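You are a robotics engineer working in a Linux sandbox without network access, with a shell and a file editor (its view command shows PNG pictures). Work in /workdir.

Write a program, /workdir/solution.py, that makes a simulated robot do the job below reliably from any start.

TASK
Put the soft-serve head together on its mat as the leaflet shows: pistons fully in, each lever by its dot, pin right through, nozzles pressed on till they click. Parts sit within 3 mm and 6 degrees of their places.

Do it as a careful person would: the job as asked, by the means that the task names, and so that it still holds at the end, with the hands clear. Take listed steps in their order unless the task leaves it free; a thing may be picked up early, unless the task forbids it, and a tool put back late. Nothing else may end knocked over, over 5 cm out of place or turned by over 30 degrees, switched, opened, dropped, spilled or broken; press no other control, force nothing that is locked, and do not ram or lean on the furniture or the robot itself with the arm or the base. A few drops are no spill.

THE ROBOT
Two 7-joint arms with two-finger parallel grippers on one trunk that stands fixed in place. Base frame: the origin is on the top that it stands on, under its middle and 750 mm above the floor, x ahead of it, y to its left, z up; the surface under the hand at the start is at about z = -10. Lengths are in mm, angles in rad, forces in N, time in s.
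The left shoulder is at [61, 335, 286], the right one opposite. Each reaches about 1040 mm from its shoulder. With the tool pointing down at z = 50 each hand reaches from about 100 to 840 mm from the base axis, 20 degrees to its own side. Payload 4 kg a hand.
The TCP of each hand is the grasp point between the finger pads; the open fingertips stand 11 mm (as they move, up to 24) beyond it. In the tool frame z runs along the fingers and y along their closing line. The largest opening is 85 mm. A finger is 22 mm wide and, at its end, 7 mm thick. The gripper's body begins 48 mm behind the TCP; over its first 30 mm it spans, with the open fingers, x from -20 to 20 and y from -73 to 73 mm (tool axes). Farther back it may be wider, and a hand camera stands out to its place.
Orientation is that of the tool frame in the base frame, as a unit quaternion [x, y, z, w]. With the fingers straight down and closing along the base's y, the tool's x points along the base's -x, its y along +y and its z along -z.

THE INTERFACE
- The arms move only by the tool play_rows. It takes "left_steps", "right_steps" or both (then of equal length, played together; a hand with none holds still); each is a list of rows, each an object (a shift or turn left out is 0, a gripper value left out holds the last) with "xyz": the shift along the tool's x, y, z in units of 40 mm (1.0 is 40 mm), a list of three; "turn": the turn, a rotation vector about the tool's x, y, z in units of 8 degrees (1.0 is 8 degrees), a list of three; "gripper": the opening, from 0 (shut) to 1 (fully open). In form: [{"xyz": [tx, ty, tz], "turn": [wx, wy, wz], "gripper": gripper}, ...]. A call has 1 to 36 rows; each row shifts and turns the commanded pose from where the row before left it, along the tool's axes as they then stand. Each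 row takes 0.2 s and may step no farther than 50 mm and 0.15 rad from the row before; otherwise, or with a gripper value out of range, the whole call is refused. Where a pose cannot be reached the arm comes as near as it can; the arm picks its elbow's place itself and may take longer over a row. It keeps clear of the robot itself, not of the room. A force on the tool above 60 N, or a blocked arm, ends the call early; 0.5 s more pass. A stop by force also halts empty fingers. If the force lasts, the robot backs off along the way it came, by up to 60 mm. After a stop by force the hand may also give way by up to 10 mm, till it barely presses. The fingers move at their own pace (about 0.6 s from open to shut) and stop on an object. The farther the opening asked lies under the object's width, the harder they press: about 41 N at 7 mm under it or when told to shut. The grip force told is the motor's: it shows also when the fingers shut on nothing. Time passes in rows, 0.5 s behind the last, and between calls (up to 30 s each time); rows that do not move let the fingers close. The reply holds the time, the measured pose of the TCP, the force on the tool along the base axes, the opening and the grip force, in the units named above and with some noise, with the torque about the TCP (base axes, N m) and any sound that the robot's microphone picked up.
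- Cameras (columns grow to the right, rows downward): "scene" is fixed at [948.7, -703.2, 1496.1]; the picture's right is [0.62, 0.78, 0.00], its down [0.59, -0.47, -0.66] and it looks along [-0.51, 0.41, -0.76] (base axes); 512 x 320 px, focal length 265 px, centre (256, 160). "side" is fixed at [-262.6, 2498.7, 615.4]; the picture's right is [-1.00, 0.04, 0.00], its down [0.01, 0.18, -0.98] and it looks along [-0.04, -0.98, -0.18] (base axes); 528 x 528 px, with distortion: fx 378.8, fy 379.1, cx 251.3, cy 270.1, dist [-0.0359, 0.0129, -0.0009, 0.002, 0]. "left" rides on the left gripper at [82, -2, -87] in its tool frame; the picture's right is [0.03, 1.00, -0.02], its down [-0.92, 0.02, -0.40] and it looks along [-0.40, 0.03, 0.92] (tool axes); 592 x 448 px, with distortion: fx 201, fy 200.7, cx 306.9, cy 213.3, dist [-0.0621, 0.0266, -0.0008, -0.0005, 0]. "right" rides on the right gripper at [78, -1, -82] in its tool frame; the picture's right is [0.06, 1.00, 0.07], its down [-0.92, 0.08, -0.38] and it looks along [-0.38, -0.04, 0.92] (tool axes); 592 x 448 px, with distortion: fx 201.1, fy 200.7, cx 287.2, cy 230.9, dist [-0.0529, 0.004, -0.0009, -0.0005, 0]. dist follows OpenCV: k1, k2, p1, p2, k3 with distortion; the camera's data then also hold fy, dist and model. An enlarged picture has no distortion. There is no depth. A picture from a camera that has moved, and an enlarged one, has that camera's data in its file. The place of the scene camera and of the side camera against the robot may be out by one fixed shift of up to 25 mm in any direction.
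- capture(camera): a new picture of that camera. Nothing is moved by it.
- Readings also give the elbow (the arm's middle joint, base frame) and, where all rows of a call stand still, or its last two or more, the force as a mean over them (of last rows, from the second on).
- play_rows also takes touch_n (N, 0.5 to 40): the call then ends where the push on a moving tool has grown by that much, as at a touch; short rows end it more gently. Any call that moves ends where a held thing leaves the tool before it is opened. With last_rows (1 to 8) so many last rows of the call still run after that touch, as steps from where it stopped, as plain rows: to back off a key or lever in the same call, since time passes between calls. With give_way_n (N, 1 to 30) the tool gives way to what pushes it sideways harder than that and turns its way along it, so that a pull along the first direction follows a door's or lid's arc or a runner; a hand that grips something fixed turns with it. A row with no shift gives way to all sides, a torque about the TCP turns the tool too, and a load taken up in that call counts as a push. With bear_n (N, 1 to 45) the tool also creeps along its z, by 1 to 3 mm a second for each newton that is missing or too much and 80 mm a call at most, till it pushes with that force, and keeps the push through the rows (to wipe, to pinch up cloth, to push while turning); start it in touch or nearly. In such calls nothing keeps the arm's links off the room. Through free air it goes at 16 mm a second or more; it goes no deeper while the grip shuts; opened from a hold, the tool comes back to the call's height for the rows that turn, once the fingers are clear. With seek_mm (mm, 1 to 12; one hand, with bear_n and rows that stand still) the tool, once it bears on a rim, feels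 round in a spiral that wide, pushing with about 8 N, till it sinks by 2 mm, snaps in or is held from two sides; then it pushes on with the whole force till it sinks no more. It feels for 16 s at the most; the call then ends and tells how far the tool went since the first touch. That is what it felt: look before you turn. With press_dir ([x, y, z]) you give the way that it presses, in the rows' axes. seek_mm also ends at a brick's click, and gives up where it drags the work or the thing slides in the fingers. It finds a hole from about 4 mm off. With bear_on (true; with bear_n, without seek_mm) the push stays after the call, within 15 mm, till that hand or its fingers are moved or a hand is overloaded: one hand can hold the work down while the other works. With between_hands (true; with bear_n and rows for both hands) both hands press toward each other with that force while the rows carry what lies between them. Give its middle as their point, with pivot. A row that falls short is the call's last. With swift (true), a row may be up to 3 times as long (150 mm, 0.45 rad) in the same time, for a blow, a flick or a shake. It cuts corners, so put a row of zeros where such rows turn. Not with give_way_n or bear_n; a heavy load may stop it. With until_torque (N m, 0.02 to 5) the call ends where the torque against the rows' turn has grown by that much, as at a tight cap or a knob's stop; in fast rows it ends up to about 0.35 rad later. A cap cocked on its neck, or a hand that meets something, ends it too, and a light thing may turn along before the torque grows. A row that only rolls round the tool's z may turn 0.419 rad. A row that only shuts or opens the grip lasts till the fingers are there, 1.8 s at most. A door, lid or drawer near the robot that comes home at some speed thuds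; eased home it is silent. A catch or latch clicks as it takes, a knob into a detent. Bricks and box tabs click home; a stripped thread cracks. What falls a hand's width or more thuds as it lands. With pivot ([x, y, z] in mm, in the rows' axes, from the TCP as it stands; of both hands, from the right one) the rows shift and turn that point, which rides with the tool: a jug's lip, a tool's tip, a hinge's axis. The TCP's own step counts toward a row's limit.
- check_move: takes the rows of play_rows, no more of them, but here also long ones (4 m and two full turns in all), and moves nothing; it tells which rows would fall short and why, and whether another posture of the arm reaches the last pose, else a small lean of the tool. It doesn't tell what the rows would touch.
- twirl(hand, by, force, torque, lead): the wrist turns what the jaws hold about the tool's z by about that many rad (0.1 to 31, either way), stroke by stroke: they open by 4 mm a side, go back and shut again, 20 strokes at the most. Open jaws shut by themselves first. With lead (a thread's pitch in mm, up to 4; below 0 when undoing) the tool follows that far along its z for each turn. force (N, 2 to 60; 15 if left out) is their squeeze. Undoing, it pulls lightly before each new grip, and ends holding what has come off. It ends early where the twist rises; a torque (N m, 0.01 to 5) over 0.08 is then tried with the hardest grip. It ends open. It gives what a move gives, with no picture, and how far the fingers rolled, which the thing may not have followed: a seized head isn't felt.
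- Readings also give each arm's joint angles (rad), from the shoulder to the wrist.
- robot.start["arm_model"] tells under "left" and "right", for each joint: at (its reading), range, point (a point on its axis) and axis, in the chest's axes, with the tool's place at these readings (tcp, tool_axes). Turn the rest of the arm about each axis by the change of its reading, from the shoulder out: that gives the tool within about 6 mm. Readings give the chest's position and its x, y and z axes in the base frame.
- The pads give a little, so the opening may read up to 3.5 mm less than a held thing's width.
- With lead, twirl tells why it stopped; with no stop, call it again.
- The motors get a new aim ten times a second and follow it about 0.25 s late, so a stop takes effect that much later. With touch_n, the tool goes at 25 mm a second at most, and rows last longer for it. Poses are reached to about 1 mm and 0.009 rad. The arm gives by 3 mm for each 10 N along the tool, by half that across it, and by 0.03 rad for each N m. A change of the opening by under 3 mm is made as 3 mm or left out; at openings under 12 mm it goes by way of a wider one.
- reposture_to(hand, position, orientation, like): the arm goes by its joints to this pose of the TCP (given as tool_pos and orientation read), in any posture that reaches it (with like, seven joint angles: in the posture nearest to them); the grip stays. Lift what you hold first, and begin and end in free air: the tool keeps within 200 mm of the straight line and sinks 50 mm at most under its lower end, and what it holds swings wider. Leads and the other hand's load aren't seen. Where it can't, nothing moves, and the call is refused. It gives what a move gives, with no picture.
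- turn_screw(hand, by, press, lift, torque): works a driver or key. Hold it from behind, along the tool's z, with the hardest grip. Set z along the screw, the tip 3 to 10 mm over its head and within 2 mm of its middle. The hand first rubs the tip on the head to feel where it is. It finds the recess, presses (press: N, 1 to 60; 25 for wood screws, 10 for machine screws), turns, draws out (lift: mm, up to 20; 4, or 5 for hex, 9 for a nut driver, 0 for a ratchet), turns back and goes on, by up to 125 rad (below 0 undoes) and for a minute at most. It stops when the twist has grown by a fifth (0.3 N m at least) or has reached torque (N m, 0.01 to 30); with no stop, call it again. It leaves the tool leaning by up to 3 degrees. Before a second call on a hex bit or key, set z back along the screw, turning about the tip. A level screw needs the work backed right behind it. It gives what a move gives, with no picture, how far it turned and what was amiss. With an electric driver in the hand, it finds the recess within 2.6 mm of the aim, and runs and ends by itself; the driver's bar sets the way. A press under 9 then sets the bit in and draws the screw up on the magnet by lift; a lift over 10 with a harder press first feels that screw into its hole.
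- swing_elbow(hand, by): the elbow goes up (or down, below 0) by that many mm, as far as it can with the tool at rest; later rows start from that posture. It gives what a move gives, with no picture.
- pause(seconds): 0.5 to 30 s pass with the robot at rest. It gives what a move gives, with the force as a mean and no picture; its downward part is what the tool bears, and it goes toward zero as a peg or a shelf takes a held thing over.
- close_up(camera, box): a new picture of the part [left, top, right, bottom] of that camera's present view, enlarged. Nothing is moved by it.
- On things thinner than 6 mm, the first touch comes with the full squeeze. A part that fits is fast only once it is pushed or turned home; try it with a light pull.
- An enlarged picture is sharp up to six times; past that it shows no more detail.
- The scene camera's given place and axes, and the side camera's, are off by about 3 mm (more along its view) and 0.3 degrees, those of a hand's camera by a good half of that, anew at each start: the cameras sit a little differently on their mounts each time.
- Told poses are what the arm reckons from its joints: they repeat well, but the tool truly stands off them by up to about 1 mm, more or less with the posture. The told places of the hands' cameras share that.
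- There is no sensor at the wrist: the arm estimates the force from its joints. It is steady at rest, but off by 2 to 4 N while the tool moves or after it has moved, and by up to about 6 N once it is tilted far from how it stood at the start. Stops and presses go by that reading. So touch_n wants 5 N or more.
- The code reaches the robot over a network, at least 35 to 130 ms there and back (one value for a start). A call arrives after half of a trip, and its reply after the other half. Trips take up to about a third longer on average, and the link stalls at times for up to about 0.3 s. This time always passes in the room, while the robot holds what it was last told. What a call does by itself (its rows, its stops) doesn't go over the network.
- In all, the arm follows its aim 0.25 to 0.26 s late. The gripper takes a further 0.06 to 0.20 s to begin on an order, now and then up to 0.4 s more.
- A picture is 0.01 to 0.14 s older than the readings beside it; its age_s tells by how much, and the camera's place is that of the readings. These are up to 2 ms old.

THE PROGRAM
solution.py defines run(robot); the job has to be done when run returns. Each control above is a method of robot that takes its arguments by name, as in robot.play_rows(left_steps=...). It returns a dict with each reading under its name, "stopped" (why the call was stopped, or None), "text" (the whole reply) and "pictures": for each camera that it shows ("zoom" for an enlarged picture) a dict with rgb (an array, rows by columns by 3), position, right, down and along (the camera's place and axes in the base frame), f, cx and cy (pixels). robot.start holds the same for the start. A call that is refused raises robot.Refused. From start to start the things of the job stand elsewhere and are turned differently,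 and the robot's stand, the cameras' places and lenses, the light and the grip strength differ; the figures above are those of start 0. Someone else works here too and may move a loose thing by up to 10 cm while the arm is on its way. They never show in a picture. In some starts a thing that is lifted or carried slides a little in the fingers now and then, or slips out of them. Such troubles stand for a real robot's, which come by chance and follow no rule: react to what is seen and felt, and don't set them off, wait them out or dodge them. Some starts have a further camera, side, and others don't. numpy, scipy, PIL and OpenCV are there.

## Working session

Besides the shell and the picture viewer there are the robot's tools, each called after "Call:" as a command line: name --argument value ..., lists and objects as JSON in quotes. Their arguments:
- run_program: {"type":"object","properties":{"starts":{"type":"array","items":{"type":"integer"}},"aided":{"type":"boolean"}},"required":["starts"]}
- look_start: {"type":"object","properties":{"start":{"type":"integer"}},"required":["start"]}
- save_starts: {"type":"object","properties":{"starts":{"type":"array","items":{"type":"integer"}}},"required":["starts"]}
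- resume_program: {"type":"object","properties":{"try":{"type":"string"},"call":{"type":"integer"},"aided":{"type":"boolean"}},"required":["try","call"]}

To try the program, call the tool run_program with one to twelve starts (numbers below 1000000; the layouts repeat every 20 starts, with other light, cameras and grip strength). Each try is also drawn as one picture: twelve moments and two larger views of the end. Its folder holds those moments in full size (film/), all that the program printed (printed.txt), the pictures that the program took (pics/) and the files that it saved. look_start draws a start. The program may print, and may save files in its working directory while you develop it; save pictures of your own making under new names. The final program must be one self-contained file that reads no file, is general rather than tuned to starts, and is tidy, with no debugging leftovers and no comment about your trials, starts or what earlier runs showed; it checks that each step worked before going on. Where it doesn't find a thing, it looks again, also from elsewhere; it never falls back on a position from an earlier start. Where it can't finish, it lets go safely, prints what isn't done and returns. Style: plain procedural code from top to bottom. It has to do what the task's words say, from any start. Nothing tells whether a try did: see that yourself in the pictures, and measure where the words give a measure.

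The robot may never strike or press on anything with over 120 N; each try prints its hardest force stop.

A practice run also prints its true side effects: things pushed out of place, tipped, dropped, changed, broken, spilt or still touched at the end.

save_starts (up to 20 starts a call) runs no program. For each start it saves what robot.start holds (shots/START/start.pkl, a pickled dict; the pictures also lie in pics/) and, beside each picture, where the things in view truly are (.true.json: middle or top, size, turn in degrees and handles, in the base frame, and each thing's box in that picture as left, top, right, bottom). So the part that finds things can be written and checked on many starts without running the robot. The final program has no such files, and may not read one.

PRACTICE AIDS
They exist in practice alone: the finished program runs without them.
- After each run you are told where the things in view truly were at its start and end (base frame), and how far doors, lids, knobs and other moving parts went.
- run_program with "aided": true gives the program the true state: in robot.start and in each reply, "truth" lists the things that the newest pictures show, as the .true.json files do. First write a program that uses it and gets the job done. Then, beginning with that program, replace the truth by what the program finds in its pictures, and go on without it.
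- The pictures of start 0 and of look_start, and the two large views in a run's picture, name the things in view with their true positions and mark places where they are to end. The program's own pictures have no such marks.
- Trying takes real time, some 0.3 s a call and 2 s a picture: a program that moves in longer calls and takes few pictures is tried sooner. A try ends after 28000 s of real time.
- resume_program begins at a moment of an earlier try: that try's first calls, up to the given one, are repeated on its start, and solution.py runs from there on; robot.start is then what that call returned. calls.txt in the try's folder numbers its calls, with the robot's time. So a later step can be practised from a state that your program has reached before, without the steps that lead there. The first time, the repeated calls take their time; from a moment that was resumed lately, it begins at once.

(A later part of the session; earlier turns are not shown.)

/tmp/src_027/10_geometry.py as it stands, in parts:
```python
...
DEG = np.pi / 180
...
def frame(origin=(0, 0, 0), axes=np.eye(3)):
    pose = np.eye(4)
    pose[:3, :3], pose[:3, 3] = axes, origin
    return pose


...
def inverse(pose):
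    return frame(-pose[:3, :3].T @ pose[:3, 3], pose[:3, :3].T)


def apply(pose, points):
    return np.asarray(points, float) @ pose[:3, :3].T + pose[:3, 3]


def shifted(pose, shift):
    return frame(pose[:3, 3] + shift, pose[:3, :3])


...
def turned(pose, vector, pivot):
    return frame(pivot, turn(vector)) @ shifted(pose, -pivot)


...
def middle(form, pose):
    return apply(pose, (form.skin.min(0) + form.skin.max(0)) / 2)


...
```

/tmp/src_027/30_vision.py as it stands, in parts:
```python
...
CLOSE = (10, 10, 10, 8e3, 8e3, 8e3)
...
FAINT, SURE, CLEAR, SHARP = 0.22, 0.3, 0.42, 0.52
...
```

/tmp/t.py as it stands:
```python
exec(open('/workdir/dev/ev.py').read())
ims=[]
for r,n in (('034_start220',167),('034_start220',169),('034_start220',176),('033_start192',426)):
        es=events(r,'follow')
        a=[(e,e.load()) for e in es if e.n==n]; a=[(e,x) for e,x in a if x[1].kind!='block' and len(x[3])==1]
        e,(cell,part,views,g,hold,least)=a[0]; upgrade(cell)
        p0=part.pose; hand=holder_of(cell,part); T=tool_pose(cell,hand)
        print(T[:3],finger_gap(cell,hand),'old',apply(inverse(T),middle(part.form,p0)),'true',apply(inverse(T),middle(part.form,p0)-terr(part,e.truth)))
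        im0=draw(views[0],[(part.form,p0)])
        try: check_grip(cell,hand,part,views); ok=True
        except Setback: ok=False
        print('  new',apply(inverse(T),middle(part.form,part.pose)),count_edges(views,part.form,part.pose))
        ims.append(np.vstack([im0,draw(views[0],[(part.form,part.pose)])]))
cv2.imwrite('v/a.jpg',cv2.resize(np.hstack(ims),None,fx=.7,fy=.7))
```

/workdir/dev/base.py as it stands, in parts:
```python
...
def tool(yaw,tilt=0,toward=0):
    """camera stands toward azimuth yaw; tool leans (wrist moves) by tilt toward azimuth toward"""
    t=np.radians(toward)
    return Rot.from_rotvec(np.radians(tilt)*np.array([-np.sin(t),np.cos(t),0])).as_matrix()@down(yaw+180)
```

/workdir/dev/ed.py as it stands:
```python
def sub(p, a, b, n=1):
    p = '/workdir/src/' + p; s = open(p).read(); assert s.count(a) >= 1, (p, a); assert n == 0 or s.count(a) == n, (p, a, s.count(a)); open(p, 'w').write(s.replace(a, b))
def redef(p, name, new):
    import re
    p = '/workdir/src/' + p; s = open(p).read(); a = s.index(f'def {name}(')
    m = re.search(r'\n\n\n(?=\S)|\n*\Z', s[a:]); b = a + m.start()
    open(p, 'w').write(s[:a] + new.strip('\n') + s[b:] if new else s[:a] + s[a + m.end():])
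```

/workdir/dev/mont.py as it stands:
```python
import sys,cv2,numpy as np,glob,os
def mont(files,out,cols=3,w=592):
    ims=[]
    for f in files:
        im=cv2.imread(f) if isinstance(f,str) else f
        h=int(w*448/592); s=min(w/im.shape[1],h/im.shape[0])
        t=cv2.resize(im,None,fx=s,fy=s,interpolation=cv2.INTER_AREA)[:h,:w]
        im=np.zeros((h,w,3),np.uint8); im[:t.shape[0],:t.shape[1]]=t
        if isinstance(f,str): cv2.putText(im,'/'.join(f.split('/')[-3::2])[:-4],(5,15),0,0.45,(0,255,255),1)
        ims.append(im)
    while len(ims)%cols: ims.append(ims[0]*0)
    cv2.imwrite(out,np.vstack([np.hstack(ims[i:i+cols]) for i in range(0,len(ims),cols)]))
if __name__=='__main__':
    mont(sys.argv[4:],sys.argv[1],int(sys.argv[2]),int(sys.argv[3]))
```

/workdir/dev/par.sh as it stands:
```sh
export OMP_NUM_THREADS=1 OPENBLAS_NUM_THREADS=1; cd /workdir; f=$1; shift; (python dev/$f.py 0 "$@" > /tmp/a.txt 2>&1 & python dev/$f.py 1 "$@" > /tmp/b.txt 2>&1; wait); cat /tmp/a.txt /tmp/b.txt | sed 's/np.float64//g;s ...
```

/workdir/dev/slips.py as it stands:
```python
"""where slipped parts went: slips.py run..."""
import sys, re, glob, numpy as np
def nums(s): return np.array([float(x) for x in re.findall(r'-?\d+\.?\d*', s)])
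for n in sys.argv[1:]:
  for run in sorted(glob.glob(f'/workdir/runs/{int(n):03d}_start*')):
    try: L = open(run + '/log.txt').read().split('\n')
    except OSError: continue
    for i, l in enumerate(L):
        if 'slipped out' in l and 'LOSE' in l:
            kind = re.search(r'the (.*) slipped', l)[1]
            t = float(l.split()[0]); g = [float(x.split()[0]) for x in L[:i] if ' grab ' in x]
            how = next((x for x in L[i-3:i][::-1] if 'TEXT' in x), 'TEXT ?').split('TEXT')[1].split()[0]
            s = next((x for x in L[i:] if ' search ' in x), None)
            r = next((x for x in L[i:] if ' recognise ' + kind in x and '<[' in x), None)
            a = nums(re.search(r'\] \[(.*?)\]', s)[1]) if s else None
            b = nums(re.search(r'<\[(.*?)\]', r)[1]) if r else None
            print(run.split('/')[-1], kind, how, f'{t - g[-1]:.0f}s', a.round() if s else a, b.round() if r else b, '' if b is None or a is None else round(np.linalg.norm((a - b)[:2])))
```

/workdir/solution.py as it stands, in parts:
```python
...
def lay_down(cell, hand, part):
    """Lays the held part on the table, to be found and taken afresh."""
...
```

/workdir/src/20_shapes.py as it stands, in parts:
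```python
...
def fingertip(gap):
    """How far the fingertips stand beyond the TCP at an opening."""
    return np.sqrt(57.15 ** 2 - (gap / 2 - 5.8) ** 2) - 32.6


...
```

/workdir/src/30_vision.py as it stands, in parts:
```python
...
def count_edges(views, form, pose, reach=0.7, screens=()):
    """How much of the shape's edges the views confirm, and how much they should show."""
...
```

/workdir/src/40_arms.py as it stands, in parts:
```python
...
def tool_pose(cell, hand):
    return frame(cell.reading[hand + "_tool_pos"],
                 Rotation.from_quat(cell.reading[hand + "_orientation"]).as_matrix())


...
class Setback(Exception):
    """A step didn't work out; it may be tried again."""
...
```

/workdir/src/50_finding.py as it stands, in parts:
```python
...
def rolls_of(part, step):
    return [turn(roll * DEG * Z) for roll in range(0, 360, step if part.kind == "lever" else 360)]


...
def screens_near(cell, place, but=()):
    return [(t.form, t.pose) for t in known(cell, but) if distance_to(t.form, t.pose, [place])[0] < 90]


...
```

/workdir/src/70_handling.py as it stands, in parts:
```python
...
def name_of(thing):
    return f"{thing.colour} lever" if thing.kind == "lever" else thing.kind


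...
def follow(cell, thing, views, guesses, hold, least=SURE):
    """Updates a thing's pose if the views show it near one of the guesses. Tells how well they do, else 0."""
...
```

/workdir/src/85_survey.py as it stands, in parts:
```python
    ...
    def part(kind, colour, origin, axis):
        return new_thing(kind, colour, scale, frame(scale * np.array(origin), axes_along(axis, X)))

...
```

View /workdir/v/a.jpg

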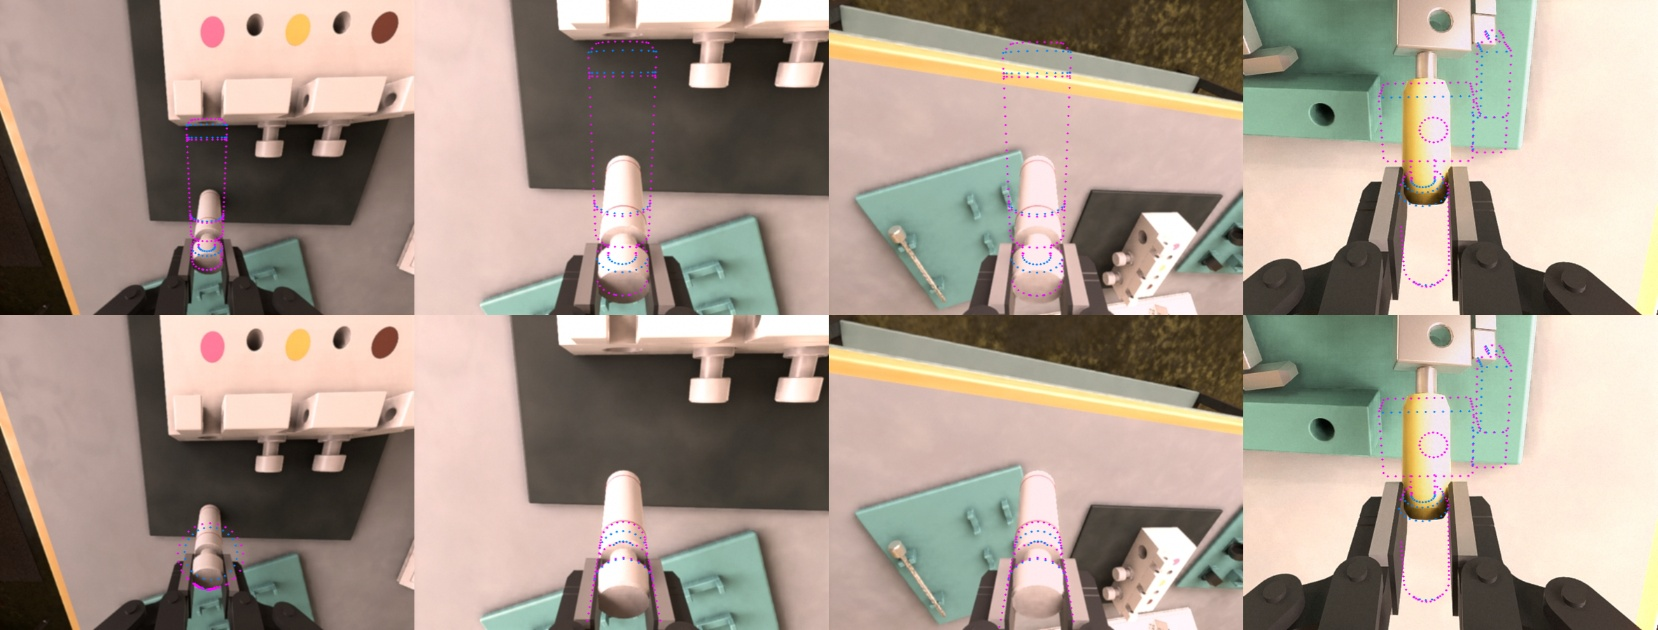

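```bash
cd /workdir && cat > /tmp/e.py <<'E'
exec(open('/workdir/dev/ed.py').read())
redef('70_handling.py','check_grip','''
def check_grip(cell, hand, part, views):
    """Measures how the part sits in the fingers: it may have slid, swung or sagged, and a lever may face the other way.

    Such a pose is taken only if it explains more edges, not if it merely hides some.
    """
    tool, (least, enough) = tool_pose(cell, hand), (FAINT, CLEAR) if part.kind == "pin" else (SURE, SHARP)
    score = follow(cell, part, views, [part.pose], CLOSE, least)
    if score < enough:
        kept, pads, farthest = part.pose, apply(tool, (fingertip(part.width) - 6) * Z), 5 if score > SURE else 12
        sag = DEG * np.copysign(1, np.cross(Z, middle(part.form, kept) - pads) @ tool[:3, 1]) * tool[:3, 1]
        slips = [turned(shifted(kept, tool[:3, :3] @ (x, 0, z) * farthest), angle * sag, pads)
                 for x in np.linspace(-1, 1, 7) for z in np.linspace(-0.5, 1, 7)
                 for angle in range(-40, 45 if score else 95, 5)]
        slips = [slip @ frame(axes=roll) for roll in rolls_of(part, 180) for slip in slips]
        if not (follow(cell, part, views, slips, CLOSE, max(score + 0.08, SURE)) or score):
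            raise Setback(f"the {name_of(part)} doesn't sit in the fingers as thought")
        screens = screens_near(cell, pads, [part])
        old, new = (count_edges(views, part.form, pose, screens=screens)[0] for pose in (kept, part.pose))
        if score and new < 1.22 * old:
            part.pose = kept
    part.in_hand = inverse(tool) @ part.pose
''')
E
python /tmp/e.py; python /tmp/t.py | grep -o "true.*\|new.*"; python dev/lg.py 034_start215 90 170 | grep -v "f block" | cut -c1-170 | head -40; python dev/slips.py 34 | tail -20
```

```text
true [11.61  1.31 45.42]
new [ 8.67  1.64 50.14] [ 60.86 145.4 ]
true [13.32  0.48 45.61]
new [12.36  0.61 46.24] [ 79.96 138.3 ]
true [13.31  0.53 45.57]
new [12.72  0.68 45.66] [ 80.67 138.3 ]
true [38.29  7.72 42.25]
new [11.16  6.99 18.61] [ 28.98 218.2 ]
195 #93 f piston 0.52 g1 moved [0 0.2 0] 0deg err[-1.7 1 0.2] seat[-0.1 0 0.2] tilt[0 0]
195 #93 f piston NO 0.51 g8 err[-1.7 1 0.2] seat[-0.1 0 0.2] tilt[0 0]
195 #93 f piston NO 0.21 g35 err[-1.7 1 0.2] seat[-0.1 0 0.2] tilt[0 0]
195 #93 fit_part piston 
195 #93 pick_up piston 
195 #93 best_pick piston -> {hand=left tool=<[15.3 0 96.4] z[-1 0 0] x[0 0 -1]> width=21.6 opening=37.6}
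206 #96 f piston 0.77 g9 err[-1 0.5 -0.7] seat[0.5 2.7 348.7] tilt[3.5 0.2]
    484.7/-0/x-2
210 #100 close_on left piston -> True
210 #100 grab left 21.1
210 #101 TEXT play_rows stopped in row 4 (left hand): the held thing left the tool; the commanded pose is now the measured one
212 #101 LOSE the piston slipped out of the fingers
212 #101 withdraw 
212 #101 fit_part piston 
212 #101 find_again piston 
216 #102 stand_aside left -> True
220 #103 stand_aside right -> True
220 #103 search  [piston] [571.41 373.7
228 #110 recognise piston 70% [107, 110] <[578 441.2 17.5] z[-0.1 -1 0.1] x[0 0.1 1]> err[-2.7 -0.3 2]
228 #110 pick_up piston 
228 #110 best_pick piston -> {hand=left tool=<[18.3 0 88.5] z[-1 0 0] x[0 0 -1]> width=21.6 opening=37.6}
236 #113 f piston 0.77 g9 err[-0.9 0.8 0.3] seat[-1.9 8.9 371.8] tilt[4.4 -6.2]
    43.8/-0/z2
241 #117 close_on left piston -> True
241 #117 grab left 21.1
241 #118 TEXT play_rows stopped in row 4 (left hand): the held thing left the tool; the commanded pose is now the measured one
242 #118 LOSE the piston slipped out of the fingers
242 #118 withdraw 
242 #118 fit_part piston 
242 #118 find_again piston 
246 #119 stand_aside left -> True
247 #120 stand_aside right -> True
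247 #120 search  [piston] [574.02 396.8
254 #127 recognise piston 77% [124, 127] <[576.3 419.9 22.6] z[-0.1 -1 0] x[0 0 1]> err[-1.6 0.2 -0.3]
254 #127 pick_up piston 
254 #127 best_pick piston -> {hand=left tool=<[15.3 0 96.4] z[-1 0 0] x[0 0 -1]> width=21.6 opening=37.6}
261 #130 f piston 0.77 g9 err[-1 1.1 -0.5] seat[-0.8 2.6 350] tilt[3.4 0.1]
    483.2/-0/x-2
265 #134 close_on left piston -> True
265 #134 grab left 21.6
034_start211 yellow lever play_rows 1s [ 790. -337.   62.] [ 823. -318.   13.] 38
034_start213 nozzle reposture_to 5s [ 655. -197.   70.] [ 528. -249.   10.] 137
034_start215 piston play_rows 2s [571. 374.  73.] [578. 441.  18.] 68
034_start215 piston play_rows 2s [574. 397.  72.] [576. 420.  23.] 23
034_start219 yellow lever play_rows 2s [ 777. -509.   54.] [ 758. -489.   10.] 28
034_start220 yellow lever reposture_to 12s [730.  46. 119.] [722. 174.  -1.] 128
034_start221 yellow lever play_rows 1s [ 645. -475.   64.] [ 620. -467.   17.] 26
```

```bash
cd /workdir && cat dev/only.py dev/drop.py; cat > dev/lay.py <<'E'
_pick_up = pick_up
def pick_up(cell, part):
    hand = _pick_up(cell, part)
    if not getattr(part, 'laid', 0):
        part.laid = 1
        lay_down(cell, hand, part)
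        raise Setback('forced lay down')
    return hand
E
(cat src/*.py dev/trace.py dev/only.py dev/lay.py; echo "ONLY = ('piston',)") > solution.py; python -c "import solution"; python -m pyflakes solution.py 2>&1 | head
```

```text
_assemble = assemble
def assemble(cell):
    for p in cell.parts: p.home = p.kind not in ONLY
    _assemble(cell)

# ======== test harness: parts are first set down in awkward places
_insert = insert; _DROPPED = []; _RNG = np.random.default_rng(int(time.time()))
def insert(cell, hand, part, placing):
    if any(part is p for p in _DROPPED) or not DROP(cell.parts.index(part) if 0 else [p is part for p in cell.parts].index(True)): return _insert(cell, hand, part, placing)
    _DROPPED.append(part); L = cell.leaflet.pose; stand_aside(cell, OTHER[hand])
    where = DROP([p is part for p in cell.parts].index(True)); r = part.form.skin[:, 0].max()
    for _ in range(3000):
        if where == 'leaflet':
            pose = frame(apply(L, (r * 0.62 + 6, _RNG.uniform(-170, 170), 0)), axes_along(L[:3, 1] * _RNG.choice([-1, 1]), Z)) @ ROLLS[_RNG.integers(24)]; z = cell.table + 3
        else:
            pose = frame(apply(cell.block.pose, (_RNG.uniform(-70, 70), _RNG.uniform(-75, -62) if where == 'front' else _RNG.uniform(85, 110), 0)), axes_along(slope_up(_RNG.uniform(0, 360), _RNG.uniform(-80, 80) * (part.kind != 'piston')), Z)) @ ROLLS[_RNG.integers(24)]; z = cell.table + 24
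        pose = pose @ frame(-middle(part.form, np.eye(4))); pose = shifted(pose, (z - lowest(part.form, pose)) * Z)
        if where == 'leaflet': pose = shifted(pose, 22 * Z)
        tool = pose @ inverse(part.in_hand); pts = surroundings(cell, [part])
        if awkwardness(hand, tool[None])[0] < 2 and clearance(cell, gripper_shape(round(part.width) + 8), tool, pts, 5) > 1.5 and clearance(cell, part.form, pose, pts, 5) > 1 and arm_fits(cell, hand, tool): break
    else: LOG('NO DROP'); return _insert(cell, hand, part, placing)
    reach(cell, hand, shifted(tool, 60 * Z)); glide(cell, hand, tool, 60)
    cell.held[hand] = None; set_gap(cell, hand, part.width + 8); glide(cell, hand, shifted(tool, 60 * Z), 60)
    raise lose(part, 'was set down for a test: ' + where)
python3.13: No module named pyflakes
```

Call:
run_program --starts '[221,227,212,219]' --aided true

```text
start 221: the program ran to its end; ended at 448 s after 251 calls; force stops 0; side effects: none; picture: runs/035_start221/film.png
truly, at the start (base frame, mm): piston middle [608.0, 169.0, 25.0], turned 161.0 degrees; piston middle [542.0, 191.0, 25.0], turned 161.0 degrees; piston middle [476.0, 214.0, 25.0], turned 161.0 degrees; pivot pin middle [573.0, 287.0, 25.0], turned -109.0 degrees; brown lever middle [450.0, -390.0, 14.0], turned -14.0 degrees; yellow lever middle [646.0, -477.0, 16.0], turned -118.0 degrees; pink lever middle [578.0, -493.0, 57.0], turned 147.0 degrees; air bleed stopper middle [472.0, -455.0, 25.0], turned 33.0 degrees; air bleed stopper middle [591.0, -420.0, 25.0], turned -22.0 degrees; star nozzle middle [652.0, -350.0, 26.0], turned -99.0 degrees; star nozzle middle [586.0, -340.0, 26.0], turned 167.0 degrees; star nozzle middle [514.0, -325.0, 26.0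], turned 79.0 degrees; piston drying board middle [552.0, 222.0, 13.0], turned 71.0 degrees; soft-serve head leaflet middle [267.0, -54.0, 132.0], turned 99.0 degrees; dispenser block middle [551.0, -119.0, 38.0], turned 1.0 degrees; rubber bar mat middle [551.0, -99.0, 3.0], turned 91.0 degrees
truly, at the end (base frame, mm): piston middle [599.0, -99.0, 28.0], turned 1.0 degrees; piston middle [502.0, -101.0, 28.0], turned 1.0 degrees; piston middle [550.0, -100.0, 28.0], turned 1.0 degrees; pivot pin middle [573.0, 286.0, 25.0], turned -109.0 degrees; brown lever middle [450.0, -390.0, 14.0], turned -14.0 degrees; yellow lever middle [646.0, -477.0, 16.0], turned -118.0 degrees; pink lever middle [578.0, -493.0, 57.0], turned 147.0 degrees; air bleed stopper middle [472.0, -455.0, 25.0], turned 33.0 degrees; air bleed stopper middle [591.0, -420.0, 25.0], turned -22.0 degrees; star nozzle middle [652.0, -350.0, 26.0], turned -99.0 degrees; star nozzle middle [586.0, -340.0, 26.0], turned 167.0 degrees; star nozzle middle [514.0, -325.0, 26.0], turned 79.0 degrees; lever drying board middle [571.0, -399.0, 18.0], turned 77.0 degrees; piston drying board middle [552.0, 222.0, 13.0], turned 71.0 degrees; dispenser block middle [550.0, -121.0, 38.0], turned 1.0 degrees
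truly, parts that move: brown cake box back wall turns from 90 (shut) to 0 (open) degrees: -0 at the start, -0 to -0 on the way, -0 at the end; brown cake box lid flap turns from 90 (shut) to 0 (open) degrees: 0 at the start, 0 to 0 on the way, 0 at the end; brown cake box left lid wing turns from 90 (shut) to 0 (open) degrees: 0 at the start, 0 to 0 on the way, 0 at the end
the piston slipped out of the fingers
forced lay down
forced lay down
The head is put together.

start 227: the program ran to its end; ended at 437 s after 250 calls; force stops 0; side effects: none; picture: runs/035_start227/film.png
truly, at the start (base frame, mm): piston middle [620.0, 31.0, 25.0], turned -9.0 degrees; piston middle [546.0, 43.0, 25.0], turned -9.0 degrees; piston middle [472.0, 55.0, 25.0], turned -9.0 degrees; pivot pin middle [563.0, 148.0, 25.0], turned 81.0 degrees; brown lever middle [349.0, -507.0, 13.0], turned 77.0 degrees; yellow lever middle [578.0, -554.0, 16.0], turned -20.0 degrees; pink lever middle [554.0, -492.0, 16.0], turned -133.0 degrees; air bleed stopper middle [640.0, -530.0, 16.0], turned 179.0 degrees; air bleed stopper middle [437.0, -548.0, 16.0], turned -36.0 degrees; star nozzle middle [594.0, -406.0, 27.0], turned -20.0 degrees; star nozzle middle [524.0, -379.0, 27.0], turned -103.0 degrees; star nozzle middle [453.0, -353.0, 27.0], turned -87.0 degrees; lever drying board middle [504.0, -442.0, 18.0], turned 70.0 degrees; piston drying board middle [552.0, 77.0, 13.0], turned 81.0 degrees; dispenser block middle [500.0, -180.0, 39.0], turned -6.0 degrees; rubber bar mat middle [503.0, -160.0, 2.0], turned 84.0 degrees
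truly, at the end (base frame, mm): piston middle [502.0, -157.0, 28.0], turned -6.0 degrees; piston middle [451.0, -152.0, 28.0], turned -6.0 degrees; piston middle [555.0, -163.0, 28.0], turned -6.0 degrees; pivot pin middle [563.0, 148.0, 25.0], turned 81.0 degrees; brown lever middle [349.0, -507.0, 13.0], turned 77.0 degrees; yellow lever middle [578.0, -554.0, 16.0], turned -20.0 degrees; pink lever middle [554.0, -492.0, 16.0], turned -133.0 degrees; air bleed stopper middle [640.0, -530.0, 16.0], turned 179.0 degrees; air bleed stopper middle [437.0, -548.0, 16.0], turned -36.0 degrees; star nozzle middle [594.0, -406.0, 27.0], turned -20.0 degrees; star nozzle middle [524.0, -379.0, 27.0], turned -103.0 degrees; star nozzle middle [453.0, -353.0, 27.0], turned -87.0 degrees; lever drying board middle [504.0, -442.0, 18.0], turned 70.0 degrees; piston drying board middle [552.0, 77.0, 13.0], turned 81.0 degrees; dispenser block middle [500.0, -180.0, 39.0], turned -6.0 degrees; rubber bar mat middle [503.0, -160.0, 2.0], turned 84.0 degrees
truly, parts that move: brown cake box front wall turns from 90 (shut) to 0 (open) degrees: -0 at the start, -0 to -0 on the way, -0 at the end; brown cake box lid flap turns from 90 (shut) to 0 (open) degrees: 0 at the start, 0 to 0 on the way, 0 at the end
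forced lay down
forced lay down
forced lay down
the piston is no longer where it lay
The head is put together.

start 212: the program ran to its end; ended at 384 s after 232 calls; force stops 0; side effects: none; picture: runs/035_start212/film.png
truly, at the start (base frame, mm): piston middle [646.0, 112.0, 22.0], turned -4.0 degrees; piston middle [570.0, 118.0, 22.0], turned -4.0 degrees; piston middle [493.0, 124.0, 22.0], turned -3.0 degrees; pivot pin middle [578.0, 229.0, 22.0], turned -94.0 degrees; brown lever middle [450.0, -436.0, 10.0], turned 5.0 degrees; yellow lever middle [674.0, -490.0, 13.0], turned 176.0 degrees; pink lever middle [552.0, -448.0, 13.0], turned 93.0 degrees; air bleed stopper middle [707.0, -404.0, 23.0], turned 131.0 degrees; air bleed stopper middle [664.0, -453.0, 23.0], turned -147.0 degrees; star nozzle middle [665.0, -336.0, 24.0], turned -58.0 degrees; star nozzle middle [588.0, -329.0, 24.0], turned -5.0 degrees; star nozzle middle [518.0, -315.0, 24.0], turned -107.0 degrees; soft-serve head leaflet middle [283.0, -121.0, 127.0], turned 84.0 degrees; lever drying board middle [585.0, -396.0, 15.0], turned 85.0 degrees; piston drying board middle [573.0, 154.0, 10.0], turned 86.0 degrees; dispenser block middle [553.0, -138.0, 36.0], turned -2.0 degrees
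truly, at the end (base frame, mm): piston middle [501.0, -113.0, 25.0], turned -2.0 degrees; piston middle [554.0, -113.0, 25.0], turned -2.0 degrees; piston middle [608.0, -117.0, 25.0], turned -2.0 degrees; pivot pin middle [577.0, 229.0, 22.0], turned -94.0 degrees; brown lever middle [450.0, -436.0, 10.0], turned 5.0 degrees; yellow lever middle [674.0, -490.0, 13.0], turned 176.0 degrees; pink lever middle [552.0, -448.0, 13.0], turned 93.0 degrees; air bleed stopper middle [707.0, -404.0, 23.0], turned 131.0 degrees; air bleed stopper middle [664.0, -453.0, 23.0], turned -147.0 degrees; star nozzle middle [665.0, -336.0, 24.0], turned -58.0 degrees; star nozzle middle [588.0, -329.0, 24.0], turned -5.0 degrees; star nozzle middle [518.0, -315.0, 24.0], turned -107.0 degrees; lever drying board middle [585.0, -396.0, 15.0], turned 85.0 degrees; piston drying board middle [573.0, 154.0, 10.0], turned 86.0 degrees; dispenser block middle [554.0, -139.0, 36.0], turned -2.0 degrees
truly, parts that move: brown cake box lid flap turns from 90 (shut) to 0 (open) degrees: 0 at the start, 0 to 0 on the way, 0 at the end; brown cake box left lid wing turns from 90 (shut) to 0 (open) degrees: 0 at the start, 0 to 0 on the way, 0 at the end
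forced lay down
forced lay down
forced lay down
The head is put together.

start 219: the program ran to its end; ended at 449 s after 248 calls; force stops 0; side effects: none; picture: runs/035_start219/film.png
truly, at the start (base frame, mm): piston middle [707.0, 124.0, 18.0], turned 171.0 degrees; piston middle [632.0, 137.0, 18.0], turned 171.0 degrees; piston middle [557.0, 149.0, 18.0], turned 171.0 degrees; pivot pin middle [648.0, 245.0, 19.0], turned -99.0 degrees; brown lever middle [564.0, -377.0, 9.0], turned -7.0 degrees; yellow lever middle [778.0, -509.0, 6.0], turned 100.0 degrees; pink lever middle [644.0, -401.0, 9.0], turned -7.0 degrees; air bleed stopper middle [786.0, -399.0, 19.0], turned -14.0 degrees; air bleed stopper middle [617.0, -414.0, 19.0], turned 140.0 degrees; star nozzle middle [768.0, -327.0, 20.0], turned -113.0 degrees; star nozzle middle [692.0, -319.0, 20.0], turned 82.0 degrees; star nozzle middle [617.0, -310.0, 20.0], turned -71.0 degrees; soft-serve head leaflet middle [373.0, -111.0, 124.0], turned 89.0 degrees; lever drying board middle [688.0, -385.0, 12.0], turned 83.0 degrees; dispenser block middle [643.0, -113.0, 32.0], turned 3.0 degrees; rubber bar mat middle [642.0, -93.0, -6.0], turned 93.0 degrees
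truly, at the end (base frame, mm): piston middle [591.0, -90.0, 21.0], turned -179.0 degrees; piston middle [697.0, -88.0, 21.0], turned 1.0 degrees; piston middle [644.0, -89.0, 21.0], turned 1.0 degrees; pivot pin middle [648.0, 245.0, 19.0], turned -99.0 degrees; brown lever middle [564.0, -377.0, 9.0], turned -7.0 degrees; yellow lever middle [778.0, -509.0, 6.0], turned 100.0 degrees; pink lever middle [644.0, -401.0, 9.0], turned -7.0 degrees; air bleed stopper middle [786.0, -399.0, 19.0], turned -14.0 degrees; air bleed stopper middle [617.0, -414.0, 19.0], turned 140.0 degrees; star nozzle middle [768.0, -327.0, 20.0], turned -113.0 degrees; star nozzle middle [692.0, -319.0, 20.0], turned 82.0 degrees; star nozzle middle [617.0, -310.0, 20.0], turned -71.0 degrees; lever drying board middle [688.0, -385.0, 12.0], turned 83.0 degrees; piston drying board middle [637.0, 172.0, 6.0], turned 81.0 degrees; blue napkin middle [133.0, -499.0, 8.0], its own corners [[229.0, -575.0, -8.0], [240.0, -482.0, -8.0], [30.0, -490.0, -8.0], [152.0, -570.0, 16.0]], 25% lying open
forced lay down
the piston is no longer where it lay
forced lay down
forced lay down
The head is put together.
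```

```bash
cd /workdir && f=$(ls runs/035_start219/o*.jpg | tail -2); python dev/mont.py v/a.jpg 2 600 $f; bash dev/par.sh mock 2>&1 | tail -8
```

```text
28 12 481s #268 cpu15 {'h:lev': 2, 'p:pin': 1} {}
33 12 465s #265 cpu14 {'h:lev': 2, 'p:pin': 1} {}
38 12 597s #322 cpu21 {'p:pis': 3, 'h:lev': 2, 'p:pin': 1} {}
9 12 554s #291 cpu142 {'h:sto': 1, 'h:lev': 3, 'p:pin': 1} {}
25 12 514s #276 cpu76 {'h:lev': 2, 'p:pin': 1} {}
32 12 489s #287 cpu32 {'h:lev': 3, 'p:pin': 1} {}
36 12 553s #289 cpu29 {'h:noz': 1, 'h:lev': 2, 'p:pin': 1} {}
39 12 505s #260 cpu21 {'h:lev': 1, 'p:pin': 1} {}
```

View /workdir/v/a.jpg

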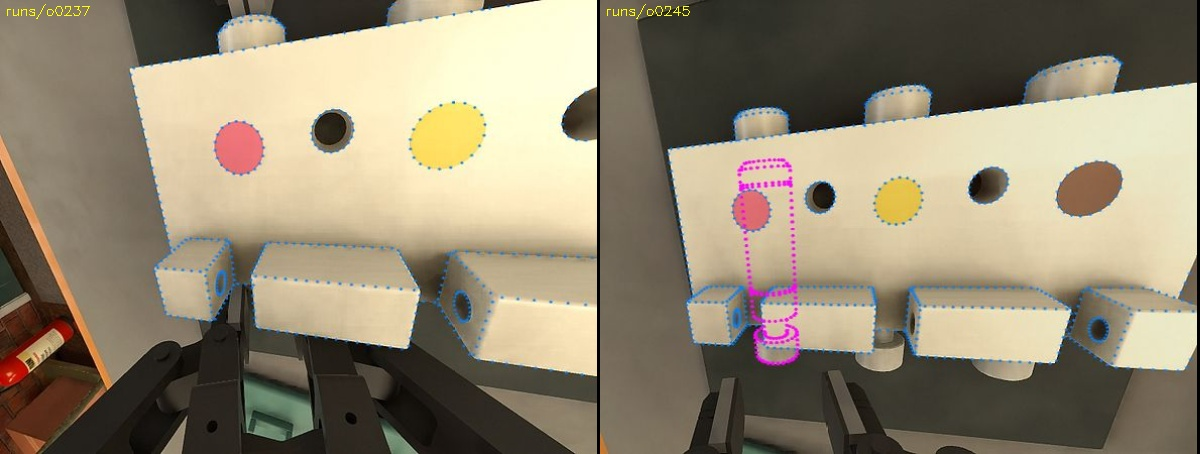

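```bash
cd /workdir && cat src/*.py > keep/v036.py && cat src/*.py dev/trace.py > solution.py && python -c "import solution" && df -h /workdir | tail -1 && du -sh runs
```

```text
/dev/vda        252G   13G   69G  16% /
12G	runs
```

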